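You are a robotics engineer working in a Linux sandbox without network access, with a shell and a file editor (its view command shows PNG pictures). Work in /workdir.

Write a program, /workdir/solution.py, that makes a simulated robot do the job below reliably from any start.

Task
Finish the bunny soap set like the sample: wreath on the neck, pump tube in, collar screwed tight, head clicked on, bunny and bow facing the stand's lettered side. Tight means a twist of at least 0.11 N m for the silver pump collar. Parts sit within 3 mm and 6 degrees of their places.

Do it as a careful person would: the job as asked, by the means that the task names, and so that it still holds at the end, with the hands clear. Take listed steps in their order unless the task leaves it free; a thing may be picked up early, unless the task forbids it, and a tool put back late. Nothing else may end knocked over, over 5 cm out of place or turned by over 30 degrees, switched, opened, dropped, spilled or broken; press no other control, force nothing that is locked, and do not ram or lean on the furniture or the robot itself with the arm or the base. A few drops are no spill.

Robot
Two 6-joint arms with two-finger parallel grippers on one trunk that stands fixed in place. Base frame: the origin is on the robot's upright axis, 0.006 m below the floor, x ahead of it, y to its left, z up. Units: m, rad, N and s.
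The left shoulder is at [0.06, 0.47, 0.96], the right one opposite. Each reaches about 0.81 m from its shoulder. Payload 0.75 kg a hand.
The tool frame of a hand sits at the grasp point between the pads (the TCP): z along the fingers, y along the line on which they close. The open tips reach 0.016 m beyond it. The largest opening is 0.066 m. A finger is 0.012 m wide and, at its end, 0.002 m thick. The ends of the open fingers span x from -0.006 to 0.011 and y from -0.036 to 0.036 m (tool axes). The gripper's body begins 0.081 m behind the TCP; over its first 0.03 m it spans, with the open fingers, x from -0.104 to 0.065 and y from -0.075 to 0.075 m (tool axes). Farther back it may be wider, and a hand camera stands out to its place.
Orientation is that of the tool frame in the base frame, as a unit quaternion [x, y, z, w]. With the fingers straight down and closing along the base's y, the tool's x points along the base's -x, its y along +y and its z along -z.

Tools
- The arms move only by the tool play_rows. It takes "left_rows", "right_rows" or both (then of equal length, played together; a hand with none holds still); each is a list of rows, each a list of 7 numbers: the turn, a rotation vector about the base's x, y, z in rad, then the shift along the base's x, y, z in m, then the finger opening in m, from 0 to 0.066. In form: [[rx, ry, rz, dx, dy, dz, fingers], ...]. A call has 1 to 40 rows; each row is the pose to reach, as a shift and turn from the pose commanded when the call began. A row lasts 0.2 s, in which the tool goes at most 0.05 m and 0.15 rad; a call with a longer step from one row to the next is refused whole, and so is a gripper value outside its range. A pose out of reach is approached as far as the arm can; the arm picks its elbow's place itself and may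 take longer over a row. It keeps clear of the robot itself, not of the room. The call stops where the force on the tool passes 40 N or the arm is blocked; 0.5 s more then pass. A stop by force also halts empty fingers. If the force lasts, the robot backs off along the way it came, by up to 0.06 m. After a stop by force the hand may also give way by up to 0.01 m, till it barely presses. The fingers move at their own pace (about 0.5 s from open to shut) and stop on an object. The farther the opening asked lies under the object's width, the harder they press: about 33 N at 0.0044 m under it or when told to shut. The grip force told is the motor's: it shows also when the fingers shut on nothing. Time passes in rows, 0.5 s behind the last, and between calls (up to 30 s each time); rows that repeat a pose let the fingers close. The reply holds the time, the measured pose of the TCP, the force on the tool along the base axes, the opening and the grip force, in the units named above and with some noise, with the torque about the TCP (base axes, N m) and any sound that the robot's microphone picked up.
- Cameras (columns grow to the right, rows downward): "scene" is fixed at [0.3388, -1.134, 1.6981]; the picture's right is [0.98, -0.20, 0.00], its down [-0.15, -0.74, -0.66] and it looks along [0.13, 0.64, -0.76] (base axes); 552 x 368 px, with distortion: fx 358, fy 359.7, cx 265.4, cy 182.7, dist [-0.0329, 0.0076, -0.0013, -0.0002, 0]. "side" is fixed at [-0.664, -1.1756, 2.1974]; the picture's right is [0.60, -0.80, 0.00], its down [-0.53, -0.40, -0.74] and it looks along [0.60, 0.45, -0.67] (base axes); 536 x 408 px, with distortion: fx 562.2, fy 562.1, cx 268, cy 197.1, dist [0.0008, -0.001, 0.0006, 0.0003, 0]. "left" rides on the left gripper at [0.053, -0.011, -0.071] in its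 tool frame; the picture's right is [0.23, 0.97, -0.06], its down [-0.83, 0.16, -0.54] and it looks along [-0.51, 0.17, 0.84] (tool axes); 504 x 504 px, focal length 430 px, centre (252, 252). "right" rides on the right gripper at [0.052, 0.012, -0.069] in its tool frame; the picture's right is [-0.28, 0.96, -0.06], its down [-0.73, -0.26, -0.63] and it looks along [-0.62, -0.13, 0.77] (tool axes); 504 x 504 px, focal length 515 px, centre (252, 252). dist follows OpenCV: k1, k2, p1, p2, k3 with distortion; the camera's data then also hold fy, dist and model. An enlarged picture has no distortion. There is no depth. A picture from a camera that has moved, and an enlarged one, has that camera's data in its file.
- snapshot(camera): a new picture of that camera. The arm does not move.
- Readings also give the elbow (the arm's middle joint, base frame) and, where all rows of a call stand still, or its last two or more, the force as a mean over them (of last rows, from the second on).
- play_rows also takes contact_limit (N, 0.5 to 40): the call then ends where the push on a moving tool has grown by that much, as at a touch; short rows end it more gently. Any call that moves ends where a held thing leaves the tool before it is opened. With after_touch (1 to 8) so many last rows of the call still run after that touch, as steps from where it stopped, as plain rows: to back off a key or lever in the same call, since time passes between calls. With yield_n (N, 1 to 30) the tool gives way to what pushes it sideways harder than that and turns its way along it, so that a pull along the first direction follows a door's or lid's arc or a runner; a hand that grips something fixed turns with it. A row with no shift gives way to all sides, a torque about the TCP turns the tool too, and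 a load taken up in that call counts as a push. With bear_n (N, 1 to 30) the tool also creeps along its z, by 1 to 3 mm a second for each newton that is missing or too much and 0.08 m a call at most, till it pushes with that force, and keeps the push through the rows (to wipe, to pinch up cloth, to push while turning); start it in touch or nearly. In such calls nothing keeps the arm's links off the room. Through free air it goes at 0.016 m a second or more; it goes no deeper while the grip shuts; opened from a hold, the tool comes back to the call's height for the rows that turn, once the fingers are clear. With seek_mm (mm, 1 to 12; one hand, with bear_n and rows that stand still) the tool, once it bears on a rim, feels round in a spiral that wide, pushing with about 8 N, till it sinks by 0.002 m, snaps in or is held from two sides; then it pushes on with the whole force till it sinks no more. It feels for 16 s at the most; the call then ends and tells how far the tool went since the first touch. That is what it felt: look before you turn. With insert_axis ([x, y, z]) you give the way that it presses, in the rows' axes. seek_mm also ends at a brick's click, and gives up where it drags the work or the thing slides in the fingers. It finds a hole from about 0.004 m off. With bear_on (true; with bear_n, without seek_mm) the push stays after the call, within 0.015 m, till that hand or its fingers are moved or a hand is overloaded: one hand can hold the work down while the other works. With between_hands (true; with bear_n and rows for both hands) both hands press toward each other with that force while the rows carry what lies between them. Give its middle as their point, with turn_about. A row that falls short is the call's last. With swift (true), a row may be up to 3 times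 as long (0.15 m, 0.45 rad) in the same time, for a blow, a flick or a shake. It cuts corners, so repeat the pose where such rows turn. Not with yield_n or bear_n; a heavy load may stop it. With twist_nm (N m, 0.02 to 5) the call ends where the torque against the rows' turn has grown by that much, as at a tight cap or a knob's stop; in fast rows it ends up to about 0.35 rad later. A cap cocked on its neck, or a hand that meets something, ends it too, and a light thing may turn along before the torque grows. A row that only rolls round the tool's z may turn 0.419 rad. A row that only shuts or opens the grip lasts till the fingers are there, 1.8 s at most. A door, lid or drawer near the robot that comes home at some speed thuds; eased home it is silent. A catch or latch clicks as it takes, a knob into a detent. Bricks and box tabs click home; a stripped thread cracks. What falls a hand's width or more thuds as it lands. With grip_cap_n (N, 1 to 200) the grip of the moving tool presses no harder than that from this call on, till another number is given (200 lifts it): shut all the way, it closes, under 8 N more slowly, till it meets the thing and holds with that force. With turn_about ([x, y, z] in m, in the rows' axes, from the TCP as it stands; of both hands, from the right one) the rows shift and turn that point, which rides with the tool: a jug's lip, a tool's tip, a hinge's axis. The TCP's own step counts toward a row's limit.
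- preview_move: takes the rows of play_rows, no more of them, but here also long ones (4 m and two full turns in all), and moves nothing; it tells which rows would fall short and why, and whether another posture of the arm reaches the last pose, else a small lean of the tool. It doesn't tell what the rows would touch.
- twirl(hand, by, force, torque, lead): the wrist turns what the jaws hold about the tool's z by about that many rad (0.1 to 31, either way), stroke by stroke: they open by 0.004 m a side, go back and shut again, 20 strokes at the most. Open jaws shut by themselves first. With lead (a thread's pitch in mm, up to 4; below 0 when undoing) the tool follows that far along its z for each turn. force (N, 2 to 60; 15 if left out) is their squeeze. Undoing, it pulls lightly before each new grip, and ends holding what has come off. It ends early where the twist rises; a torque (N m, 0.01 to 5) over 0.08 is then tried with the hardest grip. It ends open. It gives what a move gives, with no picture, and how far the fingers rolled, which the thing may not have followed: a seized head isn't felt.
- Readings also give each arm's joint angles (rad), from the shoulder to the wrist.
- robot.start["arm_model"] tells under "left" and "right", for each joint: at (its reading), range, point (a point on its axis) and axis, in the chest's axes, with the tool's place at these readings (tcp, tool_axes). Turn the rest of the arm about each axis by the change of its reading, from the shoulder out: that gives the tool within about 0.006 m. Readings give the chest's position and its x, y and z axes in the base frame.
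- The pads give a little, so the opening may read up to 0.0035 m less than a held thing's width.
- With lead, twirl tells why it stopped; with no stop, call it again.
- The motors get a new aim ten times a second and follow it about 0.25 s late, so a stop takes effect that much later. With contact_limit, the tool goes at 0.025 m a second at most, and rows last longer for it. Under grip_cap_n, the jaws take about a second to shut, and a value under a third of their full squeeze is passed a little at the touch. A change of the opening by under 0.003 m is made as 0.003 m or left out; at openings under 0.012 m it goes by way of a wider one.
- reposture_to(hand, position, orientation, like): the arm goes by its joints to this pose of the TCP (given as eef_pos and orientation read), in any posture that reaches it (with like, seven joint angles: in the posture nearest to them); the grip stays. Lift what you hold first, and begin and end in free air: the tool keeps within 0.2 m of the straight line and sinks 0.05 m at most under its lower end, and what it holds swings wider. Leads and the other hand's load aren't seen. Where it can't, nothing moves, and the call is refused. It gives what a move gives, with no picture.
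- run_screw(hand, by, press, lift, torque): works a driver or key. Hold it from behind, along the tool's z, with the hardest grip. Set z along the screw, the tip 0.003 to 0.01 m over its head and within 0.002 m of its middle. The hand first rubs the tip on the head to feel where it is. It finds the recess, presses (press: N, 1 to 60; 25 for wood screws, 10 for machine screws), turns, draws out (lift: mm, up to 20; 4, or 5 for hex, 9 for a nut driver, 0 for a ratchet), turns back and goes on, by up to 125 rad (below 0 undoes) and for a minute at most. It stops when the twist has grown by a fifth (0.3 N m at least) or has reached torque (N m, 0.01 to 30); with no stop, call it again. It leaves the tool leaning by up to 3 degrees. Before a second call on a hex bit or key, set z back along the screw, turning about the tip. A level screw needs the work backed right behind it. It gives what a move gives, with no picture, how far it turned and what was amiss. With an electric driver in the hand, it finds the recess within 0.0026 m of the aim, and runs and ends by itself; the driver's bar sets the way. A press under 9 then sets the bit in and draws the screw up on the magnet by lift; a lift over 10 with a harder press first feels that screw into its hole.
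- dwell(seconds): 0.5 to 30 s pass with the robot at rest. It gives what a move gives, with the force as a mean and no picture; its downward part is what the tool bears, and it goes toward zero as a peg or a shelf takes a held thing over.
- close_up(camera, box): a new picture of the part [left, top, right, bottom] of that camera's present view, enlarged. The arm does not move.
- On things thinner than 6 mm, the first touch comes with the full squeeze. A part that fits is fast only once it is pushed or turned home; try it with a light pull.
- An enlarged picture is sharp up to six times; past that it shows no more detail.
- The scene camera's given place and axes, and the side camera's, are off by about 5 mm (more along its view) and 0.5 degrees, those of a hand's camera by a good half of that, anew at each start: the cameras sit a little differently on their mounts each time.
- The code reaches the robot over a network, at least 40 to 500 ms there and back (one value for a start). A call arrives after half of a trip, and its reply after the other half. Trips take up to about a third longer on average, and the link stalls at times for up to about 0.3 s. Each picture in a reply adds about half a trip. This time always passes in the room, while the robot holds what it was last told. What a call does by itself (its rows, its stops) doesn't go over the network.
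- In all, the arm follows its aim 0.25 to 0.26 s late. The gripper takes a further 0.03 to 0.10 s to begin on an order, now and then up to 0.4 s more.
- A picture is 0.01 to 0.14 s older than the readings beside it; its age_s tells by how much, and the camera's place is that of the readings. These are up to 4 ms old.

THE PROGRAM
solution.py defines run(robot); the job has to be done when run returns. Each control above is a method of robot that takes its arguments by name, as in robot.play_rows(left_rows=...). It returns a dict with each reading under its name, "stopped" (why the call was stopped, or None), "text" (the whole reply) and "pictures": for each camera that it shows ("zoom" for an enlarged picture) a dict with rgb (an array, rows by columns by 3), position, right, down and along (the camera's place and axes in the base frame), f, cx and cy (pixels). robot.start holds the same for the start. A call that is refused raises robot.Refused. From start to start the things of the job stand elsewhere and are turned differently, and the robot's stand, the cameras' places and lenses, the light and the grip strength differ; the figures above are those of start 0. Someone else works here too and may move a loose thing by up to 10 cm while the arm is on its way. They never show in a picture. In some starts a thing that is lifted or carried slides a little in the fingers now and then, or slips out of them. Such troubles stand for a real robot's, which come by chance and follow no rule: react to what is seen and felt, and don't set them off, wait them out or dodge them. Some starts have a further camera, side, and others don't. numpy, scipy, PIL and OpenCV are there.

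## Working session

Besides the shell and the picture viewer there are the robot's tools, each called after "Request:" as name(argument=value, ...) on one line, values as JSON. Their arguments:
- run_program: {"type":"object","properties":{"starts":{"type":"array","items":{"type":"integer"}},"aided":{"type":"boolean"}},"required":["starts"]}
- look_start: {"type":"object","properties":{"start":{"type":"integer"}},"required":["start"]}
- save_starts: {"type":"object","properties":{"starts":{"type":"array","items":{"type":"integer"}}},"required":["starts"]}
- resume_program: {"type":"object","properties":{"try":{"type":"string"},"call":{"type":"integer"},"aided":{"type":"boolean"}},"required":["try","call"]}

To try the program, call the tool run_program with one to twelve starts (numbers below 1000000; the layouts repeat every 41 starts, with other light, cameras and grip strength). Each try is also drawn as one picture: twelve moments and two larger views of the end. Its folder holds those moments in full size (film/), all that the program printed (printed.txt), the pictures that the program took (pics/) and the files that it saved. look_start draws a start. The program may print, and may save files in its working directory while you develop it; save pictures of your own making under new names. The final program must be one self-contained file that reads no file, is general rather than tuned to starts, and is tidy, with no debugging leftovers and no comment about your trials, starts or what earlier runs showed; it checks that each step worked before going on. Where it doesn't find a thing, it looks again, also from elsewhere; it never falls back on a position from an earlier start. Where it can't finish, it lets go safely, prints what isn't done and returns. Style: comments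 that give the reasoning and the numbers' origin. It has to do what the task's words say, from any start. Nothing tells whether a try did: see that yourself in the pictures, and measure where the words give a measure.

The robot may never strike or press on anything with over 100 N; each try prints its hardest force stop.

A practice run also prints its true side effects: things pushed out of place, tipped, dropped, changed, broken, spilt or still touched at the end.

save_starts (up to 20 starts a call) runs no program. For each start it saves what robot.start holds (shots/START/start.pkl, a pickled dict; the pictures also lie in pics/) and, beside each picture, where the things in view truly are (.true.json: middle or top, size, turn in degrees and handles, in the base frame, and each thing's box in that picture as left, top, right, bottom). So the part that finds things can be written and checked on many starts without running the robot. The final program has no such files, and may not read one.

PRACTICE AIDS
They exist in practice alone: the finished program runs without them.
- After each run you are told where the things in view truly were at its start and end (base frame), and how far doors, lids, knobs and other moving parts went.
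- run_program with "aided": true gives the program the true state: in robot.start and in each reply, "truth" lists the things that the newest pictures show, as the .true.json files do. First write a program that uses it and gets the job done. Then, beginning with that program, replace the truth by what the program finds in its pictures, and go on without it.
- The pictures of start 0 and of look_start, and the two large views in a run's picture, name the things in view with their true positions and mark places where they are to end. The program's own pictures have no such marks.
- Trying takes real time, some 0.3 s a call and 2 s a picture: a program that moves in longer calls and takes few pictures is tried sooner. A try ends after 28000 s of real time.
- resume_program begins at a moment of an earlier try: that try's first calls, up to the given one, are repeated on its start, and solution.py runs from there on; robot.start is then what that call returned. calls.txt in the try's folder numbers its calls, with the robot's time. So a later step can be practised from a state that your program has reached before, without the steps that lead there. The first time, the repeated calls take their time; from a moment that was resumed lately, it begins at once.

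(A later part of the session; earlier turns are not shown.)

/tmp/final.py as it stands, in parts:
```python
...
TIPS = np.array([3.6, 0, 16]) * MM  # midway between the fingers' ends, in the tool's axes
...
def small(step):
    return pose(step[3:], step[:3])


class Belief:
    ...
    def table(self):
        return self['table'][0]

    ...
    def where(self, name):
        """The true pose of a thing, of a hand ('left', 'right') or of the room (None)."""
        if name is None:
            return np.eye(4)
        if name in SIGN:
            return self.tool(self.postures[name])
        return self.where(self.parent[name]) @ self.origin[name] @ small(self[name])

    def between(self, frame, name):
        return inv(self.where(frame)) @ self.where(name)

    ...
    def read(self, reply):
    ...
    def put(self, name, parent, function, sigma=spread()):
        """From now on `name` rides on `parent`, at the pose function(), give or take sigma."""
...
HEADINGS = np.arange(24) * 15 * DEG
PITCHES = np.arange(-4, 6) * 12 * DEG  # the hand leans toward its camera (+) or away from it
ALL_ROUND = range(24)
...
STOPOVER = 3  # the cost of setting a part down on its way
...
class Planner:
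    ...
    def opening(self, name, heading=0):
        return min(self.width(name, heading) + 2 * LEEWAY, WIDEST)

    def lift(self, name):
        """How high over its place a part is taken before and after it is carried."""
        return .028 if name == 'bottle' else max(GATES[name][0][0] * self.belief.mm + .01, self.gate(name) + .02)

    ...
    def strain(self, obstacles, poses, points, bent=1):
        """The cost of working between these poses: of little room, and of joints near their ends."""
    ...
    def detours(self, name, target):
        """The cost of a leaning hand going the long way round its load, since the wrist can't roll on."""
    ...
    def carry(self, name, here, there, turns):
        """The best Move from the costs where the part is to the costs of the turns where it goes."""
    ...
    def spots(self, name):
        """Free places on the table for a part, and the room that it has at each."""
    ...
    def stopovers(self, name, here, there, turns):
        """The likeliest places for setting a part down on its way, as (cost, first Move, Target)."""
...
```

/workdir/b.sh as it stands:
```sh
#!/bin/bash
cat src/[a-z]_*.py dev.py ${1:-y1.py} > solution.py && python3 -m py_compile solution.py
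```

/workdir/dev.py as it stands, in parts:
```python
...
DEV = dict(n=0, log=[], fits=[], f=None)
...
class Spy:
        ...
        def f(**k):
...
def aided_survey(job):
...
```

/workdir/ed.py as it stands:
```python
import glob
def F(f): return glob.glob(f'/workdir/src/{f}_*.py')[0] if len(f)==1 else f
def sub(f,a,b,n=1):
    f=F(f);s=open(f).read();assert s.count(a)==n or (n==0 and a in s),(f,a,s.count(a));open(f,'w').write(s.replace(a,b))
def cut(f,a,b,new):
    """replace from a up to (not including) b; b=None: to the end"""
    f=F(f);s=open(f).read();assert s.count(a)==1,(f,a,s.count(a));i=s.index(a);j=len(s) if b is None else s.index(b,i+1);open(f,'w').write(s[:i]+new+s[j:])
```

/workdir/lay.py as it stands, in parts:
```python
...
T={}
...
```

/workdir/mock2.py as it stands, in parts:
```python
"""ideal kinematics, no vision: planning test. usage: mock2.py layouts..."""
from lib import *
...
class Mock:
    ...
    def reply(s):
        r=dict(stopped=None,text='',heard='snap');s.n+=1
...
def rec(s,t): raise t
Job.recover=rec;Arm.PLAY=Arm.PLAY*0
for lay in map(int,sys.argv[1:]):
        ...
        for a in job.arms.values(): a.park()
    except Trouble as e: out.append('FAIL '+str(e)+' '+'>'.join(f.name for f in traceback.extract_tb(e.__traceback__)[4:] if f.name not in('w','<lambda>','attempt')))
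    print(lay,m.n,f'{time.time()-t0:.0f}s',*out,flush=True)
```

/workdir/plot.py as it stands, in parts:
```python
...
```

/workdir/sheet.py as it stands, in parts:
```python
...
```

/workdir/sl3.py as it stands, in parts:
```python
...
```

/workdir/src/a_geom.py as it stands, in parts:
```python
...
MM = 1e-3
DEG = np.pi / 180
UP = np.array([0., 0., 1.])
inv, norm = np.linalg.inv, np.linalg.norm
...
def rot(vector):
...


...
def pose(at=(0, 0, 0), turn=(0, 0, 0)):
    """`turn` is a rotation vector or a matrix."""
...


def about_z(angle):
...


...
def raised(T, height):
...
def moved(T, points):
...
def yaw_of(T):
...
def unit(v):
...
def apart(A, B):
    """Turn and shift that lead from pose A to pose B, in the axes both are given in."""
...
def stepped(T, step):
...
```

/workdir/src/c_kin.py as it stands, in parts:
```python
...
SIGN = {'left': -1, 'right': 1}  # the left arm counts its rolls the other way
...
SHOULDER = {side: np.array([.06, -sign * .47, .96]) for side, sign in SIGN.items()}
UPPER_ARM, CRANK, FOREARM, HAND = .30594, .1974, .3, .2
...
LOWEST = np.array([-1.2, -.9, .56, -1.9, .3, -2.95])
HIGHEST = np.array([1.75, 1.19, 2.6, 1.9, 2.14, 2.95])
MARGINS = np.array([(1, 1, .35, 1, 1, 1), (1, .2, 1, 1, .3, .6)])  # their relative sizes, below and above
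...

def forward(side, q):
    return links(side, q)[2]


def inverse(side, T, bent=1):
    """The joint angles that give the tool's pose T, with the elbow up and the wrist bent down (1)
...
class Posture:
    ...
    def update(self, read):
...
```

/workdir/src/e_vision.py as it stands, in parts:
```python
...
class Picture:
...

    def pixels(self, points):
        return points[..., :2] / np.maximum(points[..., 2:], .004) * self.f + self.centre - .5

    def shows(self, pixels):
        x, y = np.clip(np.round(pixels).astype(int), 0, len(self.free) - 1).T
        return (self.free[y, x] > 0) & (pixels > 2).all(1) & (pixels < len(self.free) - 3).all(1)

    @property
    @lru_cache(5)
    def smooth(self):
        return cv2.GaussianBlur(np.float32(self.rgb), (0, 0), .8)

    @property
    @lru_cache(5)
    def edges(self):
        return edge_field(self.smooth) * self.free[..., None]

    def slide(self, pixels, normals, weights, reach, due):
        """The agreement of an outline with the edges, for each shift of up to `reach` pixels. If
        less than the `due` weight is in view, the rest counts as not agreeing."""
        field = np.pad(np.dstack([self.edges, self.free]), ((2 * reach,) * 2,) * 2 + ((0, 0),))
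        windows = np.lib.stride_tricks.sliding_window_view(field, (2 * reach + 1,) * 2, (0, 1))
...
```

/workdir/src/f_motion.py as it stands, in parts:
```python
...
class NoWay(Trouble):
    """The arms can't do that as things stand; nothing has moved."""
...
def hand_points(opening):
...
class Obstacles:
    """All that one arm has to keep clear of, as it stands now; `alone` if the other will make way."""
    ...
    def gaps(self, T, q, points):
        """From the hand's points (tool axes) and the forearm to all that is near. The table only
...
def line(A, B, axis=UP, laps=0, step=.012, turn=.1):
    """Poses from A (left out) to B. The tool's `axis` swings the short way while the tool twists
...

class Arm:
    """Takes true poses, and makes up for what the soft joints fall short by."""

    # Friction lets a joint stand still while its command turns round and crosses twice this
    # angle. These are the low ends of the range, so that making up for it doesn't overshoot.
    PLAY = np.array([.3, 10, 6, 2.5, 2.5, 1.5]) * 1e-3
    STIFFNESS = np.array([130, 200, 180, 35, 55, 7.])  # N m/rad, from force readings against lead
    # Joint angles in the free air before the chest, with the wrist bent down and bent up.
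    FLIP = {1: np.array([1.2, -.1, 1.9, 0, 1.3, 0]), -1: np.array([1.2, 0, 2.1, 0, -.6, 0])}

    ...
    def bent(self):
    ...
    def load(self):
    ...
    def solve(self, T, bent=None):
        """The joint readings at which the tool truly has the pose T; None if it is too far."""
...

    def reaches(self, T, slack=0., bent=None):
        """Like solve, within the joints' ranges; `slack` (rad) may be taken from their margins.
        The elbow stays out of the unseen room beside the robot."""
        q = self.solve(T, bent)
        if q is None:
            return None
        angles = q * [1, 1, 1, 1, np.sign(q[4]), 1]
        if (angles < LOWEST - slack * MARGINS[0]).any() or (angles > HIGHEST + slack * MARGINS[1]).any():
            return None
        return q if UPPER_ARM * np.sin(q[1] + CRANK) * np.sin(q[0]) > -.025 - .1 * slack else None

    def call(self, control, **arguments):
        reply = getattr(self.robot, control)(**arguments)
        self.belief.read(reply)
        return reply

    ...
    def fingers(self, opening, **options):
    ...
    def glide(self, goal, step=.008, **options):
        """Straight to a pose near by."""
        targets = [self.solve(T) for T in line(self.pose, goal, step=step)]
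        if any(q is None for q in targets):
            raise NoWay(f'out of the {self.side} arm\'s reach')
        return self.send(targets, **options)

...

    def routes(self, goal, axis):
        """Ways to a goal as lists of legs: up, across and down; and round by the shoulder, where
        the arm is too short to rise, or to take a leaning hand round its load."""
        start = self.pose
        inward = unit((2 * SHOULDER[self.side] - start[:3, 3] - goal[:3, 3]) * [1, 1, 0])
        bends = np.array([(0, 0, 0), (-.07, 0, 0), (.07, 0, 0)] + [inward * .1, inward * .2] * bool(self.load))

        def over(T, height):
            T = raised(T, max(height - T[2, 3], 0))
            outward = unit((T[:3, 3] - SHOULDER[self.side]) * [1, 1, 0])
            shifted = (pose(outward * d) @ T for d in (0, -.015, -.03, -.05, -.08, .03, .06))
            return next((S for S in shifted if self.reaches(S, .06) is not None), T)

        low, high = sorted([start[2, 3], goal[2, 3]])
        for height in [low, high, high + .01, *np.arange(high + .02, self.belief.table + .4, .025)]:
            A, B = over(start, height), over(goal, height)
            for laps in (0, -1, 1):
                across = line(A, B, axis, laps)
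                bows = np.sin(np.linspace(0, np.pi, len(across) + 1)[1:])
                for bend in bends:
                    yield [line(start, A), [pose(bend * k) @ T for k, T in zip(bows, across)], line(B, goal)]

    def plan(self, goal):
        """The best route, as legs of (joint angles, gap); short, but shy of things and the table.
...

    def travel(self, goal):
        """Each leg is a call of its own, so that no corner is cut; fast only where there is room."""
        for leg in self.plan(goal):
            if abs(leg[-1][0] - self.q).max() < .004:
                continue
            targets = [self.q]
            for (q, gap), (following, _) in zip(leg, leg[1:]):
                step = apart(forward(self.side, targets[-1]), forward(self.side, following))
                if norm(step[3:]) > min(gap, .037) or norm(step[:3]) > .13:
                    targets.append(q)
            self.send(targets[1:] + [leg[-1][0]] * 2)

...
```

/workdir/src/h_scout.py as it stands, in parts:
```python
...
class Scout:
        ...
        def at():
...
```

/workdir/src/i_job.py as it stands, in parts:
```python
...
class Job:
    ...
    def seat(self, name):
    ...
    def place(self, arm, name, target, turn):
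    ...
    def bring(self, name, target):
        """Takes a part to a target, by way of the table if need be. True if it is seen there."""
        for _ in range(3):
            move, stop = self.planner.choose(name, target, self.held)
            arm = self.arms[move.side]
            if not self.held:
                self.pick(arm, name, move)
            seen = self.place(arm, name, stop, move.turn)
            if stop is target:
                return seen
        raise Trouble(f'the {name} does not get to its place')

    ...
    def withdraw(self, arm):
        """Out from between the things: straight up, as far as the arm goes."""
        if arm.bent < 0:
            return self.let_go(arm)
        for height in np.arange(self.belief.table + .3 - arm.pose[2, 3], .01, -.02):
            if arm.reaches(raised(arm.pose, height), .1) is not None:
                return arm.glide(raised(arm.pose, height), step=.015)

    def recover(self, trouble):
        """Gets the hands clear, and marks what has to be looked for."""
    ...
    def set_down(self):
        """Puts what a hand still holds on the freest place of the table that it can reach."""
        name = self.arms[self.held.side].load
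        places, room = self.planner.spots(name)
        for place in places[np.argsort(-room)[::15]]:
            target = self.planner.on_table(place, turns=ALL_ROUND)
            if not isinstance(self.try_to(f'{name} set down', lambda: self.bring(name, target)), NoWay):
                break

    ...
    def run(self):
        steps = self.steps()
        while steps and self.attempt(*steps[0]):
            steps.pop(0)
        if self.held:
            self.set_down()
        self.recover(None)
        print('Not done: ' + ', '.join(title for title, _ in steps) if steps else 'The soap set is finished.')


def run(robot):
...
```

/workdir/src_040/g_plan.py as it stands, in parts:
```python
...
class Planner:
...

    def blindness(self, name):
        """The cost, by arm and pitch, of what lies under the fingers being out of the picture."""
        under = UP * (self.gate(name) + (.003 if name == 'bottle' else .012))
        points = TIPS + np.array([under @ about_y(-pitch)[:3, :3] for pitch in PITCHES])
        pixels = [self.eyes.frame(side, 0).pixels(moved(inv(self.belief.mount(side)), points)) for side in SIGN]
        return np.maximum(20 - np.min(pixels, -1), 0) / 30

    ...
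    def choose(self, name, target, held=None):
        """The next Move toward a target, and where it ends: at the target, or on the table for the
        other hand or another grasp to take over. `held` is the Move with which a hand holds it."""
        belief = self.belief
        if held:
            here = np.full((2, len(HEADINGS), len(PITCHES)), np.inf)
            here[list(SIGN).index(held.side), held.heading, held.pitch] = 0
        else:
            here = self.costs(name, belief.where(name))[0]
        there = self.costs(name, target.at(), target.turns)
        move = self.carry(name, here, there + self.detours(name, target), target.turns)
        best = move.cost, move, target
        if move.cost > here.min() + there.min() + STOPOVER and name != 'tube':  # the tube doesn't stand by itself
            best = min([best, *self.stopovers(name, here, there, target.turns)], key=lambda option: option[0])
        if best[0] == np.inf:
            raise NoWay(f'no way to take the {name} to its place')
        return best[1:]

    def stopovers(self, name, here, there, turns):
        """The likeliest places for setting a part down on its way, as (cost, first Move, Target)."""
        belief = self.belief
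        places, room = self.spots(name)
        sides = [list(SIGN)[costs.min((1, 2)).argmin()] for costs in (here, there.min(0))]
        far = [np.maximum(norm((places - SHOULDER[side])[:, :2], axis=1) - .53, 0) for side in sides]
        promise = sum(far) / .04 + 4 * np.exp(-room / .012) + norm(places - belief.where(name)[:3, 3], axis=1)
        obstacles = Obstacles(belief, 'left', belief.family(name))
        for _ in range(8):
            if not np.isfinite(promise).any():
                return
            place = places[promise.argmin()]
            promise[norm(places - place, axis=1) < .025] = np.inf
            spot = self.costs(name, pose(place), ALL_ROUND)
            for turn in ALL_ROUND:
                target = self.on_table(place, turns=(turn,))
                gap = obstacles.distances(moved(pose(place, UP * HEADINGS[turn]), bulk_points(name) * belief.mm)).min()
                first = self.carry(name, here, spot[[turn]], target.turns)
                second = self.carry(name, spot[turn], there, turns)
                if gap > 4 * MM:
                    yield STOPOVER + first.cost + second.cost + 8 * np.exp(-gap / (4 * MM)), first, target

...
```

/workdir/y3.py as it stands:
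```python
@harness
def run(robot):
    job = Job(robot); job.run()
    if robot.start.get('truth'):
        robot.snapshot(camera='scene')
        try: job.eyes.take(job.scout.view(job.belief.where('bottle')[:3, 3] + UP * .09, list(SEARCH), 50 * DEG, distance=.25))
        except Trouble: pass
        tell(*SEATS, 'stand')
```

```bash
cd /workdir; cat runs/037_start135/printed.txt | cut -c1-700; echo; cat runs/038_start135/printed.txt | cut -c1-700; echo; sed -i 's#runs/03\[3-9\]\*#runs/0[34][0-9]*#' sl3.py; python3 sl3.py | tr '|' '\n' | grep ':' | grep -v "^ *03[012]" | cut -c1-200
```

```text
222s 125 up7 t2 o22.9 ; 224s 125 up11 t1 o22.9 ; 227s 124 up16 t0 o22.9 ; 230s 126 up11 t1 o22.9 ; 232s 124 up17 t0 o22.9 ; 235s 124 up12 t1 o22.9 ; 238s 125 up16 t0 o22.9 ; 240s 126 up10 t1 o22.9 ; 243s 124 up16 t0 o22.9 ; 246s 125 up11 t1 o22.9 ; 249s 124 up16 t0 o22.9 ; 251s 125 up11 t1 o22.9 ; 254s 125 up16 t0 o22.9 ; 257s 126 up11 t1 o22.9 ; 260s 124 up17 t0 o22.9 ; 262s 126 up11 t1 o22.9 ; 265s 125 up16 t0 o22.9 ; 268s 125 up11 t1 o22.9 ; 270s 125 up16 t0 o22.9 ; 273s 125 up11 t1 o22.8 ; 276s 124 up16 t0 o22.8 ; 278s 126 up11 t1 o22.8 ; 281s 124 up17 t0 o22.8 ; 284s 126 up11 t1 o22.8 ; 287s 125 up16 t0 o22.8 ; 289s 124 up12 t1 o22.8 ; 292s 125 up16 t0 o22.8 ; 295s 126 up11 t1 o22.8 ; 2

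223s 125 up0 t1 o22.9 ; 225s 126 up6 t2 o22.9 ; 228s 126 up16 t2 o22.9 ; 231s 125 up27 t2 o22.9 ; 234s 126 up37 t1 o22.9 ; 236s 125 up46 t2 o22.9 ; 239s 126 up56 t2 o22.9 ; 242s 125 up57 t2 o22.9 ; 244s 125 up57 t2 o22.9 ; 247s 125 up57 t2 o22.9 ; 250s 125 up57 t2 o22.9 ; 252s 125 up57 t2 o22.9 ; 255s 125 up57 t2 o22.9 ; 258s 125 up57 t2 o22.9 ; 261s 125 up57 t2 o22.9 ; 263s 125 up57 t2 o22.9 ; 265s 187 up0 t2 o0.0 stopped in row 4 (left hand): the held thing left ; 

 033 41 178collar:0.71>0.71,3.2d,0.1mm 343bow:0.72>0.75,4.9d,0.1mm 384head:0.57>0.62,3.8d,0.4mm 499bottle:0.71>0.72,3.4d,1.0mm
033 86 583bottle:0.56>0.58,2.3d,2.0mm
033 88 69wreath:0.37>0.61,5.4d,1.6mm 104bottle:0.5>0.58,0.6d,1.6mm 179collar:0.48>0.66,1.3d,4.7mm
 033 92 108bottle:0.74>0.74,1.3d,2.8mm 402soap:0.69>0.85,3.5d,2.5mm
033 93 62wreath:0.42>0.54,4.6d,0.7mm 356bow:0.64>0.73,5.1d,0.2mm 395head:0.53>0.67,3.2d,2.8mm
033 94 350bow:0.61>0.65,4.8d,0.7mm 452soap:0.47>0.75,4.7d,4.4mm
033 99 474bottle:0.72>0.75,12.0d,1.0mm
 034 124 504soap:0.81>0.84,3.7d,2.5mm
034 41 136tube:0.63>0.64,3.2d,0.1mm 180collar:0.33>0.77,2.8d,4.3mm 327bow:0.73>0.74,4.1d,0.2mm 362bow:0.56>0.69,12.1d,0.4mm 450head:0.57>0.65,23.5d,3.5mm
034 95 500soap:0.8>0.8,0.6d,2.1mm
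034 96 103wreath:0.34>0.54,3.8d,2.1mm 347bow:0.59>0.65,5.7d,0.1mm
034 97 114bottle:0.6>0.61,0.9d,2.0mm 462soap:0.84>0.86,3.1d,1.0mm
 035 126 343bow:0.52>0.52,1.4d,2.3mm 356bow:0.44>0.51,9.0d,1.2mm
035 128 307bow:0.62>0.73,7.3d,0.1mm 966bottle:0.68>0.71,7.7d,0.8mm
035 129 952head:0.17>0.32,9.5d,8.4mm
035 131 369bow:0.65>0.7,6.7d,0.2mm 590head:0.53>0.56,2.6d,2.1mm
035 133 667bottle:0.69>0.7,0.6d,1.7mm
036 130 381head:0.65>0.66,3.3d,0.4mm 515soap:0.28>0.28,0.3d,3.1mm
036 132 537bottle:0.68>0.7,3.1d,1.5mm
036 134 136tube:0.58>0.58,3.2d,0.2mm 613bottle:0.48>0.66,11.4d,8.4mm
 036 136 87wreath:0.55>0.64,4.1d,0.2mm
 036 138 103bottle:0.64>0.64,1.1d,2.3mm 411soap:0.76>0.8,5.6d,2.0mm 456bottle:0.66>0.68,5.1d,3.6mm
036 141 98wreath:0.53>0.72,4.6d,2.0mm 352bow:0.52>0.8,12.5d,1.0mm 398head:0.52>0.58,6.6d,1.1mm
039 164 171collar:0.8>0.85,0.2d,3.4mm 424head:0.52>0.59,9.6d,3.7mm
 039 167 102bottle:0.71>0.71,1.2d,1.9mm 488bottle:0.73>0.76,0.7d,2.2mm
 039 170 104bottle:0.58>0.58,1.1d,2.3mm 568bottle:0.47>0.48,3.8d,1.1mm
039 172 378head:0.47>0.5,7.5d,2.4mm
040 171 108bottle:0.66>0.66,1.0d,2.1mm
040 173 421head:0.58>0.59,1.2d,2.0mm
040 174 107bottle:0.7>0.71,1.0d,2.4mm 467bottle:0.66>0.7,4.3d,1.0mm
040 175 200collar:0.35>0.76,2.1d,5.4mm 574bottle:0.09>0.09,0.7d,5.4mm 626bottle:0.59>0.76,10.5d,2.9mm
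 040 180 139bottle:0.66>0.66,0.8d,1.8mm
040 181 70wreath:0.46>0.71,6.7d,0.9mm 98wreath:0.62>0.66,4.0d,0.4mm 143tube:0.55>0.57,1.0d,1.9mm 338bow:0.73>0.74,6.5d,1.4mm 392head:0.57>0.79,12.7d,3.2mm 542bottle:0.54>0.56,3.7d,1.3mm
 042 26 335bow:0.49>0.62,0.2d,3.9mm 484soap:0.78>0.79,4.2d,0.8mm
```

```bash
cd /workdir
cat lay.py | head -20; cat lib.py | head; grep -n "def aided_survey" -A16 dev.py; python3 - <<'E'
import pickle
s=pickle.load(open('shots/0/start.pkl','rb'))
a=s['arm_model']['left'];print([j['range'] for j in (a['joints'] if isinstance(a,dict) else a)])
E
```

```text
import json,glob,numpy as np,cv2
from sheet import sheet
T={}
for s in range(20):
    T[s]={}
    for f in glob.glob(f'shots/{s}/pics/*.true.json'):
        for t in json.load(open(f))['things']: T[s][t['name']]=t
if __name__=='__main__':
  ims=[]
  for s in T:
    im=np.full((300,400,3),255,np.uint8);f=lambda x,y:(int((.62-y)*400),int((.85-x)*400))
    for sg in(1,-1): cv2.circle(im,f(.06,.47*sg),int(.55*400),(200,200,200))
    for n,t in T[s].items():
        h=t['foot_top_z'][1]-.76;c=(0,0,255) if h>.07 else (200,100,0)
        cv2.polylines(im,[np.int32([f(*(p/1e3)) for p in cv2.boxPoints((np.array(t['centre'][:2])*1e3,np.array(t['size'][:2])*1e3,t['yaw']))])],True,c,1,cv2.LINE_AA)
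        if n.split()[-1] not in('lid','cap','tray','pack','holder'): cv2.putText(im,n.split()[-1][:3],np.array(f(*t['centre'][:2]))+[-9,3],0,.35,(0,0,0),1,cv2.LINE_AA)
    cv2.putText(im,str(s),(5,290),0,.6,0);cv2.rectangle(im,(0,0),(399,299),0);ims.append(im)
  sheet(ims,'v/a.png',4)
import os;os.environ['OMP_NUM_THREADS']='1'
import glob,pickle,sys,time
for f in sorted(glob.glob('/workdir/src/[a-z]_*.py')): exec(compile(open(f).read(),f,'exec'))
np.set_printoptions(precision=1,suppress=True,linewidth=200)
from sheet import sheet
from plot import plot
99:def aided_survey(job):
100-    job.scout.seen = {s: {'stand', 'fingers'} for s in SIGN}
101-    job.scout.missing = set()
102-    B = job.belief
103-    for n, T in true_poses(job.robot.start['truth'], B).items():
104-        B.put_on_table(n, T, spread(2 * (n == 'tube'), 2, 1, 2 * (n == 'tube'))); B.ground = np.vstack([B.ground, moved(T, bulk_points(n) * B.mm)[:, :2]])
105-    for h in ('right', 'left'):
106-        arm = job.arms[h]; P = np.array([.4, -SIGN[h] * .1, .78]); job.arms[OTHER[h]].park()
107-        for dy, pitch in ((0, -.1), (-.7 * SIGN[h], .05)):
108-            eye = B.mount(h)[:3, 3]; arm.travel(pose(P) @ leaning(arm.heading(P) + dy, pitch) @ pose(-eye - unit(TIPS - eye) * .38)); p = job.eyes.take(h); job.eyes.measure_fingers(p)
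109-            for n in SHAPES: job.eyes.measure(p, n)
110-            for n in ('stand', 'bottle', 'tube'): job.eyes.look(h, n)
111-def harness(main):
112-    def run(robot):
113-        t = time.time(); c = time.process_time()
114-        try: main(Spy(robot))
115-        except BaseException: say(traceback.format_exc()); print(traceback.format_exc()[-900:])Traceback (most recent call last):
  File "<stdin>", line 3, in <module>
KeyError: 'joints'
```

Request:
save_starts(starts=[20,21,22,23,24,25,26])

```text
shots/20: start.pkl, pics/000_scene.true.json, pics/000_right.true.json, pics/000_left.true.json, pics/000_side.true.json
shots/21: start.pkl, pics/000_scene.true.json, pics/000_right.true.json, pics/000_left.true.json, pics/000_side.true.json
shots/22: start.pkl, pics/000_scene.true.json, pics/000_right.true.json, pics/000_left.true.json, pics/000_side.true.json
shots/23: start.pkl, pics/000_scene.true.json, pics/000_right.true.json, pics/000_left.true.json, pics/000_side.true.json
shots/24: start.pkl, pics/000_scene.true.json, pics/000_right.true.json, pics/000_left.true.json, pics/000_side.true.json
shots/25: start.pkl, pics/000_scene.true.json, pics/000_right.true.json, pics/000_left.true.json, pics/000_side.true.json
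shots/26: start.pkl, pics/000_scene.true.json, pics/000_right.true.json, pics/000_left.true.json, pics/000_side.true.json
```

```bash
cd /workdir && sed -i "s/^for s in range(20):/for s in sorted(int(d.split('\/')[1]) for d in glob.glob('shots\/*')):/" lay.py && python3 - <<'E'
import pickle,re
s=pickle.load(open('shots/0/start.pkl','rb'))
print(re.findall(r"'range': (\[[^\]]*\])",str(s['arm_model']['left'])))
from lay import T
N=['marble soap stand','small bunny bottle','paper rose wreath','white pump tube','purple satin bow','oval guest soap','silver pump collar','silver pump head','tall pump holder','sample soap set']
import numpy as np
for k in T:
    m=[n for n in N if n not in T[k]]
    if m: print(k,m)
c=np.array([np.mean([T[k][n]['centre'][:2] for n in N if n in T[k]],0) for k in T]);print((c*1000).round().astype(int).T)
a=np.array([T[k][n]['centre'][:2] for k in T for n in N if n in T[k]]);print(a.min(0),a.max(0))
E
grep -n "def true_poses" -A14 dev.py
```

```text
['[[-3.05433, 3.05433]']
26 ['tall pump holder']
[[455 386 348 396 369 415 426 428 411 419 374 471 392 322 365 343 350 391
  409 434 361 426 394 409 407 347 270]
 [ 42  42  83 114 155  44  53  59  43 -38  36   5  84  16  10  64 106  16
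   20  56  67  34  64  47 -14  66  85]]
[ 0.22  -0.302] [0.563 0.394]
33:def true_poses(truth, B):
34-    O = {}
35-    for t in truth:
36-        nm = {'set': 'sample'}.get(t['name'].split()[-1], t['name'].split()[-1])
37-        if nm in BULK and t['name'] not in ('soap dispenser bottle', 'paint bottle'):
38-            O[nm] = pose(np.r_[t['centre'][:2], B.table], [0, 0, t['yaw'] * DEG]) @ pose(np.array({'head': [-14.75, 0, 0], 'bow': [0, 3.4, 0], 'tube': [0, 0, 120]}.get(nm, [0, 0, 0])) * B.mm)
39-    return O
40-def tell(*names):
41-    for t in DEV.get('truth', []):
42-        if t['name'].split()[-1] in names and t['name'] not in ('soap dispenser bottle', 'paint bottle'): say('   TRUE', *[v for k, v in t.items() if k != 'size'])
43-def checkpoint(job, tag):
44-    say('CHECKPOINT', tag)
45-    plain = lambda o: {k: v for k, v in vars(o).items() if k not in ('robot', 'belief', 'postures', 'eyes', 'arms', 'scout', 'planner', 'held', 'failed')}
46-    pickle.dump(dict(n=DEV['n'], B=plain(job.belief), arms={s: plain(a) for s, a in job.arms.items()}, start=job.robot.start, job=plain(job), planner=plain(job.planner), scout=plain(job.scout)), open(f'cp_{tag}.pkl', 'wb'))
47-def restore(robot, path, cls):
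```

```bash
cd /workdir && cat > mock3.py <<'E'
"""stress test of the planning: shifted layouts, joint offsets, slides, joint limits, real recover. usage: mock3.py seeds..."""
import sys,io,contextlib;args=sys.argv[1:];sys.argv=sys.argv[:1]
src=open('mock2.py').read().replace("Job.recover=rec;","");exec(src)
TR[26]['tall pump holder']=dict(TR[26]['white pump tube'],name='tall pump holder',yaw=-123)
NAMES=['marble soap stand','small bunny bottle','paper rose wreath','white pump tube','purple satin bow','oval guest soap','silver pump collar','silver pump head','tall pump holder','sample soap set']
RANGE=np.delete(np.array(pickle.load(open('shots/0/start.pkl','rb'))['arm_model']['left']['range']),2,0);RANGE[2,0]=.49
class Mock3(Mock):
    def play_rows(s,**k):
        for h in SIGN:
            for n,w in enumerate(k.get(h+'_rows',[])):
                q=inverse(h,stepped(s.T[h],np.array(w[:6])),s.bent[h])
                if q is None or (q<RANGE[:,0]).any() or (q>RANGE[:,1]).any():
                    r=Mock.play_rows(s,**{h+'_rows':k[h+'_rows'][:n]}) if n else s.reply();r['stopped']=f'OUT OF REACH {None if q is None else q.round(2).tolist()}';return r
        return Mock.play_rows(s,**k)
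_cl=Job.check_load
def cl(s,arm):
    if DEV['slide'] and DEV['rng'].random()<.12:
        B,n,r=s.belief,arm.load,DEV['rng'];ax=B.between(arm.side,n)[:3,2] if n=='bottle' else unit(r.normal(size=3)*[.3,1,1])
        S=pose(TIPS)@pose(r.normal(size=3)*[.002,0,.002],ax*r.uniform(4,14)*DEG)@pose(-TIPS);B.put(n,arm.side,lambda:S@B.between(arm.side,n))
    _cl(s,arm)
Job.check_load=cl
def layout(seed):
    rng=np.random.default_rng(seed);L=sorted(k for k in TR if all(n in TR[k] for n in NAMES));lay=L[seed%len(L)];P=np.array([TR[lay][n]['centre'][:2] for n in NAMES])
    for k in range(999):
        a=rng.normal()*6;Q=(P-P.mean(0))@rot(UP*a*DEG)[:2,:2].T+(rng.normal(.385,.06),rng.normal(.05,.045))
        if (Q>(.21,-.33)).all() and (Q<(.57,.41)).all(): break
    return lay,rng,[dict(TR[lay][n],centre=c,yaw=TR[lay][n]['yaw']+a+(rng.uniform(0,360) if n.split()[-1] in('bottle','bow') else 180*rng.integers(2)*('sample' not in n))) for n,c in zip(NAMES,Q)]
def go(seed,verbose=False):
    global say,job,B,out
    out=[]
    def say(*a):
        if verbose: print(*a)
        if a[0]=='>' and a[1]=='place': out.append(a[2].split()[1][:3]+':'+DEV['mv']+('' if a[2].split()[2] in('bottle','stand') else '>T'))
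        if a[1:2]==('choose',): m=a[4].split()[0][1:].split('/');DEV['mv']=m[0][0]+m[2][1:]
    lay,rng,truth=layout(seed);m=Mock3(lay);m.start['truth']=truth;job=Job(m);B=job.belief;t=truth[0];B.x[0]=t['size'][0]/.14;B.x[1]=t['foot_top_z'][0];t0=time.time()
    for h in SIGN: B.x[B.slots[h+' joints']]=rng.normal(size=6)*[.01,.01,.01,.04,.04,.04]
    DEV.update(rng=rng,slide=seed%2);troubles=[]
    def try_to(title,action):
        try: action()
        except Trouble as e:
            troubles.append(title.split()[0]+':'+str(e).replace('the ','')+'@'+'>'.join([f.name for f in traceback.extract_tb(e.__traceback__) if f.name not in('w','<lambda>','try_to','travel','plan','go')][-2:]));return e.with_traceback(None)
    job.try_to=try_to
    try: aided_survey(job)
    except Trouble: pass
    with contextlib.redirect_stdout(sys.stdout if verbose else io.StringIO()) as o: job.run()
    ok=verbose or 'finished' in o.getvalue()
    print(seed,f'L{lay}','ok' if ok else 'FAIL',f'{time.time()-t0:.0f}s',*([f'x{np.mean([t["centre"][0] for t in truth])*1e3:.0f}',*out[-2:]*(not ok),'|',*[f'{t} x{troubles.count(t)};' for t in dict.fromkeys(troubles)]] if troubles else []),flush=True)
if __name__=='__main__':
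    for a in args:
        if a!='v': go(int(a),'v' in args)
E
cat > m3.sh <<'E'
#!/bin/bash
# m3.sh from to : only the seeds with troubles are listed
seq $1 $2 | xargs -n 4 -P 2 python3 mock3.py > /tmp/m3.txt 2>&1; grep -v "ok [0-9]*s$" /tmp/m3.txt | sort -n | cut -c1-260; echo "ok $(grep -c ' ok ' /tmp/m3.txt) fail $(grep -c FAIL /tmp/m3.txt)"
E
chmod +x m3.sh; python3 -c "
import sys;sys.argv=sys.argv[:1]
exec(open('mock3.py').read());print(RANGE.T.round(2).tolist())"; time ./m3.sh 100 131
```

```text
[[-3.05, -1.82, 0.49, -3.05, -1.83, -3.05], [3.05, 1.22, 3.11, 3.05, 2.2, 3.05]]
131 L23 FAIL 54s x460 bot:l-36 bot:l-36>T | head:no free way for right arm@pick>grasp x1; head:right arm can't get there@pick>grasp x1; bottle:out of left arm's reach@_g>glide x1; bottle:left arm can't get there@bring>place x4;
ok 31 fail 1
real	8m50.522s
user	15m29.404s
sys	0m0.460s
```

```bash
cd /workdir && grep -n "plan\b\|'routes'\|failed" dev.py | cut -c1-200; python3 - <<'E'
from ed import *
sub('c','''def forward(side, q):''','''def excess(q):
    """How far joint angles reach into those margins (rad). The elbow also stays out of the unseen
    room beside the robot."""
    angles = q * [1, 1, 1, 1, np.sign(q[4]), 1]
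    beside = -UPPER_ARM * np.sin(q[1] + CRANK) * np.sin(q[0])
    return max(np.max([LOWEST - angles, angles - HIGHEST] / MARGINS), (beside - .025) / .1)


def forward(side, q):''')
cut('f','    def reaches(self, T','    def call(self','''    def reaches(self, T, slack=0., bent=None):
        """Like solve, within the joints' ranges and `slack` of their margins."""
        q = self.solve(T, bent)
        return q if q is not None and excess(q) <= slack else None

''')
sub('f','''    @property
    def load(self):''','''    @property
    def slack(self):
        """What a move may take of the joints' margins on its way: all, or what is taken already."""
        return max(.15, excess(self.q) + .05)

    @property
    def load(self):''')
sub('f','''        targets = [self.solve(T) for T in line(self.pose, goal, step=step)]
''','''        targets = [self.reaches(T, self.slack) for T in line(self.pose, goal, step=step)]
''')
cut('f','    def routes(self, goal, axis):','    def travel(self, goal):','')
sub('f','for leg in self.plan(goal):','for leg in Router(self, goal).best():')
sub('f','''class Arm:
''','''class Router:
    """Finds an arm's way to a pose: short, but shy of things and of the table. A way is a list of
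    legs, and a leg a row of joint angles about 12 mm apart."""

    def __init__(self, arm, goal):
        belief = arm.belief
        self.arm, self.start, self.goal, self.slack = arm, arm.pose, goal, arm.slack
        self.obstacles, self.points = Obstacles(belief, arm.side), arm.points()
        self.errors = belief.base(arm.side), belief[arm.side + ' joints'], small(belief[arm.side + ' flex'])
        self.load = arm.load
        self.upright = belief.between(arm.side, self.load)[:3, 2] if self.load else UP  # in the tool's axes
        self.ends = arm.q, arm.reaches(goal, .12)
        if self.ends[1] is None or self.judge(self.ends[1])[0] < MM:
            raise NoWay(f'the {arm.side} arm can\\'t get there')
        self.least = min(4 * MM, *(self.judge(q)[0] - MM for q in self.ends))

    def judge(self, q):
        """The gap round the arm at these angles, and their cost. A load stays upright; the bottle
        is brittle, so it also stays low, and goes round tall things rather than over them."""
        base, offsets, flex = self.errors
        T = base @ forward(self.arm.side, q + offsets) @ flex
        height = moved(T, self.points)[:, 2].min() - self.obstacles.table
        gap = min(self.obstacles.gaps(T, q, self.points).min(), height)
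        cost = 1 + 150 * np.exp(-max(gap, 0) / (4.5 * MM)) + 30 * (1 - T[2, :3] @ self.upright) * bool(self.load)
        return gap, cost + min((height / .04) ** 6, 30) * (self.load == 'bottle')

    def rated(self, way, before, limit=np.inf):
        """The cost of a way from the angles `before` on, and its legs as rows of (angles, gap)."""
        legs, total = [], 0
        for leg in way:
            legs.append([])
            for q in leg:
                if q is None or excess(q) > self.slack or abs(q - before).max() > .6:
                    return np.inf, None
                gap, cost = self.judge(q)
                total, before = total + cost, q
                if gap < self.least or total > limit:
                    return np.inf, None
                legs[-1].append((q, gap))
        return total, legs

    def plain(self, axis):
        """Up, across and down, twisting round the tool's `axis`; and round by the shoulder, where
        the arm is too short to rise, or to take a leaning hand round its load."""
        arm, start, goal, shoulder = self.arm, self.start, self.goal, SHOULDER[self.arm.side]
        inward = unit((2 * shoulder - start[:3, 3] - goal[:3, 3]) * [1, 1, 0])
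        bends = np.array([(0, 0, 0), (-.07, 0, 0), (.07, 0, 0)] + [inward * .1, inward * .2] * bool(self.load))

        def over(T, height):
            T = raised(T, max(height - T[2, 3], 0))
            outward = unit((T[:3, 3] - shoulder) * [1, 1, 0])
            shifted = (pose(outward * d) @ T for d in (0, -.015, -.03, -.05, -.08, .03, .06))
            return next((S for S in shifted if arm.reaches(S, .06) is not None), T)

        low, high = sorted([start[2, 3], goal[2, 3]])
        for height in [low, high, high + .01, *np.arange(high + .02, self.obstacles.table + .4, .025)]:
            A, B = over(start, height), over(goal, height)
            up, down = line(start, A), line(B, goal)
            for laps in (0, -1, 1):
                across = line(A, B, axis, laps)
                bows = np.sin(np.linspace(0, np.pi, len(across) + 1)[1:])
                for bend in bends:
                    legs = up, (pose(bend * k) @ T for k, T in zip(bows, across)), down
                    yield len(up + across + down), [map(arm.solve, leg) for leg in legs]

    def swerving(self):
        """By the joints, over the freest of many postures drawn by lot near either end."""
        def leg(a, b):
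            return np.linspace(a, b, int(norm((b - a) * [50, 50, 40, 17, 17, 10])) + 2)[1:]

        def freest(end):
            draws = end + np.random.default_rng(0).standard_normal((200, 6)) * np.linspace(.05, .3, 200)[:, None]
            options = [self.rated([leg(end, q)], end) for q in draws]
            options = [(cost - 5000 * min(legs[0][-1][1], .05), legs[0][-1][0]) for cost, legs in options if legs]
            return [end] + [q for _, q in sorted(options, key=lambda option: option[0])[:8]]

        for a, b in itertools.product(*map(freest, self.ends)):
            way = leg(self.ends[0], a), leg(a, b), leg(b, self.ends[1])
            yield sum(map(len, way)), way

    def best(self):
        best = np.inf, None
        for ways in (self.plain(self.upright), self.swerving()):
            for length, way in ways:
                if length < best[0]:
                    best = min(best, self.rated(way, self.ends[0], best[0]), key=lambda option: option[0])
            if best[1]:
                return best[1]
        raise NoWay(f'no free way for the {self.arm.side} arm')


class Arm:
''')
sub('i',"if arm.reaches(raised(arm.pose, height), .1) is not None:","if arm.reaches(raised(arm.pose, height), arm.slack - .05) is not None:")
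# the real pose in the fingers
sub('g','''    def blindness(self, name):''','''    def costs_held(self, name, T, turns, held):
        """The same for a part that a hand holds already, as it truly lies in the fingers."""
        costs = np.full((len(turns), 2, len(HEADINGS), len(PITCHES)), np.inf)
        obstacles = Obstacles(self.belief, held.side, alone=True)
        points = hand_points(self.opening(name, held.heading))
        tools = [T @ about_z(HEADINGS[turn]) @ self.belief.between(name, held.side) for turn in turns]
        costs[:, list(SIGN).index(held.side), held.heading, held.pitch] = [
            self.strain(obstacles, [A, raised(A, self.lift(name))], points) for A in tools]
        return costs

    def blindness(self, name):''')
cut('g',"        if held:\n            here = np.full","        if best[0] == np.inf:\n            raise NoWay(f'no way to take",'''        there = self.costs(name, target.at(), target.turns)
        if held:
            here = np.zeros_like(there[0])
            direct = self.costs_held(name, target.at(), target.turns, held) + STOPOVER * self.failed.count((name, held))
        else:
            here = self.costs(name, belief.where(name))[0]
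            direct = there + self.detours(name, target)
        move = self.carry(name, here, direct, target.turns)
        best = move.cost, move, target
        if move.cost > here.min() + there.min() + STOPOVER and name != 'tube':  # the tube doesn't stand by itself
            best = min([best, *self.stopovers(name, here, there, target.turns, held)], key=lambda option: option[0])
''')
sub('g',"def stopovers(self, name, here, there, turns):","def stopovers(self, name, here, there, turns, held):")
sub('g','''            spot = self.costs(name, pose(place), ALL_ROUND)
''','''            spot = self.costs(name, pose(place), ALL_ROUND)
            down = self.costs_held(name, pose(place), ALL_ROUND, held) if held else spot
''')
sub('g',"first = self.carry(name, here, spot[[turn]], target.turns)","first = self.carry(name, here, down[[turn]], target.turns)")
sub('i','''            seen = self.place(arm, name, stop, move.turn)
''','''            self.planner.failed.append((name, self.held))
            seen = self.place(arm, name, stop, move.turn)
            self.planner.failed.pop()
''')
sub('i',"for place in places[np.argsort(-room)[::15]]:","for place in places[np.argsort(-room)[::len(room) // 8 + 1]]:")
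E
./b.sh y3.py; (python3 mock3.py 131 & python3 mock3.py 101; wait) 2>&1 | cut -c1-400
```

```text
45:    plain = lambda o: {k: v for k, v in vars(o).items() if k not in ('robot', 'belief', 'postures', 'eyes', 'arms', 'scout', 'planner', 'held', 'failed')}
101 L20 ok 25s
131 L23 ok 40s x460 | bottle:out of left arm's reach@_g>glide x1;
```

```bash
cd /workdir && python3 - <<'E'
from ed import *
sub('mock3.py',"+(rng.normal(.385,.06),rng.normal(.05,.045))","+((rng.normal(.385,.06),rng.normal(.05,.045)) if seed<1000 else (rng.uniform(.25,.49),rng.uniform(-.05,.16)))")
sub('mock3.py',"def layout(seed):","""_sw=Router.swerving
def sw(s):
    DEV['tr'].append('SW-'+(s.load or [f.name for f in traceback.extract_stack() if f.name not in('w','<lambda>','travel','go','best','sw')][-1]));yield from _sw(s)
Router.swerving=sw
def layout(seed):""")
sub('mock3.py',"DEV.update(rng=rng,slide=seed%2);troubles=[]","troubles=[];DEV.update(rng=rng,slide=seed%2,tr=troubles)")
E
(./m3.sh 1000 1107 > /tmp/m3.out 2>&1; cat /tmp/m3.out)
```

```text
Still running in the background as job /tmp/bash_jobs.1000/c52fcedef460 (pid 29752).
```

```bash
sleep 570; wc -l /tmp/m3.txt
```

```text
108 /tmp/m3.txt
```

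```bash
cat /tmp/m3.out | cut -c1-220
```

```text
1011 L12 ok 35s x385 | soap:out of right arm's reach@_g>glide x1;
1035 L9 ok 41s x341 | SW-soap x1; SW-view x1;
1036 L10 ok 23s x442 | SW-park x1;
1039 L13 ok 45s x365 | soap:out of right arm's reach@_g>glide x1; SW-soap x1;
1040 L14 FAIL 15s x438 bow:l0 hea:r-12 | soap:no way to take soap to its place@bring>choose x5;
1051 L25 FAIL 50s x298 tub:l0 col:l0 | bow:no way to take bow to its place@bring>choose x5;
1071 L18 ok 38s x460 | bottle:left arm can't get there@place>__init__ x1;
1077 L24 ok 27s x484 | SW-collar x1; bottle:left arm can't get there@place>__init__ x1;
1086 L6 FAIL 21s x286 tub:l0 col:l24 | bow:no way to take bow to its place@bring>choose x5;
1091 L11 FAIL 14s x287 bow:l0 hea:l0 | soap:no way to take soap to its place@bring>choose x5;
1093 L13 FAIL 27s x380 bow:l36>T bow:l0 | head:no way to take head to its place@bring>choose x5;
1102 L22 FAIL 21s x356 hea:l24 soa:r-12 | bottle:OUT OF REACH [0.43, 0.03, 1.94, 0.3, 0.77, -3.08]@view>send x5;
1103 L23 ok 42s x429 | SW-grasp x1; SW-head x1;
ok 102 fail 6
```

```bash
cd /workdir && python3 - <<'E'
from ed import *
sub('c','''    """How far joint angles reach into those margins (rad). The elbow also stays out of the unseen
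    room beside the robot."""''','''    """How far joint angles reach into each of those margins (rad), and the elbow into the unseen
    room beside the robot."""''')
sub('c',"return max(np.max([LOWEST - angles, angles - HIGHEST] / MARGINS), (beside - .025) / .1)","return np.append([LOWEST - angles, angles - HIGHEST] / MARGINS, (beside - .025) / .1)")
sub('f',"and excess(q) <= slack else None","and (excess(q) <= slack).all() else None")
sub('f',"return max(.15, excess(self.q) + .05)","return np.maximum(.15, excess(self.q) + .05)")
sub('f',"or excess(q) > self.slack or","or (excess(q) > self.slack).any() or")
E
cat > t31.py <<'E'
import sys;A=sys.argv[1:];sys.argv=sys.argv[:1]
exec(open('mock3.py').read());ims=[]
for a in A:
    seed,name=a.split(':');go(int(seed));P=job.planner;t=job.seat(name)
    h=P.costs(name,B.where(name))[0];th=P.costs(name,t.at(),t.turns)
    print('  here',h.min((1,2)),'there',th.min((0,2,3)),'spots',len(P.spots(name)[0]),{n:(*(B.where(n)[:2,3]*1e3).round().astype(int).tolist(),round(yaw_of(B.where(n))/DEG)) for n in B.parent if not B.parent[n]})
E
(python3 t31.py 1040:soap 1051:bow 1086:bow & python3 t31.py 1091:soap 1093:head 1102:bottle; wait) 2>&1 | cut -c1-300
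```

```text
1091 L11 FAIL 14s x287 bow:l0 hea:l0 | soap:no way to take soap to its place@bring>choose x5;
1040 L14 FAIL 15s x438 bow:l0 hea:r-12 | soap:no way to take soap to its place@bring>choose x5;
  here [inf inf] there [4.1 4.1] spots 346 {'bottle': (266, 261, 18), 'soap': (221, -176, -81), 'stand': (270, -53, 6), 'holder': (381, 172, 74), 'sample': (301, -200, -100)}
1093 L13 FAIL 27s x380 bow:l36>T bow:l0 | head:no way to take head to its place@bring>choose x5;
  here [inf inf] there [0.7 0.8] spots 472 {'bottle': (360, 60, -15), 'head': (380, -22, 133), 'soap': (391, -172, 102), 'stand': (489, 71, 41), 'holder': (355, 320, -85), 'sample': (461, -104, -80)}
1102 L22 FAIL 21s x356 hea:l24 soa:r-12 | bottle:OUT OF REACH [0.43, 0.03, 1.94, 0.3, 0.77, -3.08]@view>send x5;
  here [ 0. inf] there [0. 0.] spots 378 {'bottle': (358, 219, 143), 'stand': (417, -72, -94), 'holder': (451, 90, -147), 'sample': (375, -228, -113)}
  here [ 0. inf] there [inf inf] spots 347 {'bottle': (360, 30, -150), 'soap': (368, 100, -110), 'stand': (494, 38, -153), 'holder': (521, 214, 90), 'sample': (473, -131, -94)}
1051 L25 FAIL 50s x298 tub:l0 col:l0 | bow:no way to take bow to its place@bring>choose x5;
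  here [inf 2.1] there [9.  9.5] spots 351 {'bottle': (369, 149, -77), 'bow': (268, -262, -125), 'head': (225, -196, 83), 'soap': (274, -139, 175), 'stand': (368, -7, -98), 'holder': (303, 234, 89), 'sample': (354, -252, -89)}
1086 L6 FAIL 20s x286 tub:l0 col:l24 | bow:no way to take bow to its place@bring>choose x5;
  here [inf inf] there [ 9.3 10. ] spots 341 {'bottle': (280, 220, 90), 'bow': (220, 202, 13), 'head': (225, -68, 52), 'soap': (250, 40, -116), 'stand': (359, 133, 105), 'holder': (321, 292, 86), 'sample': (376, -82, -84)}
```

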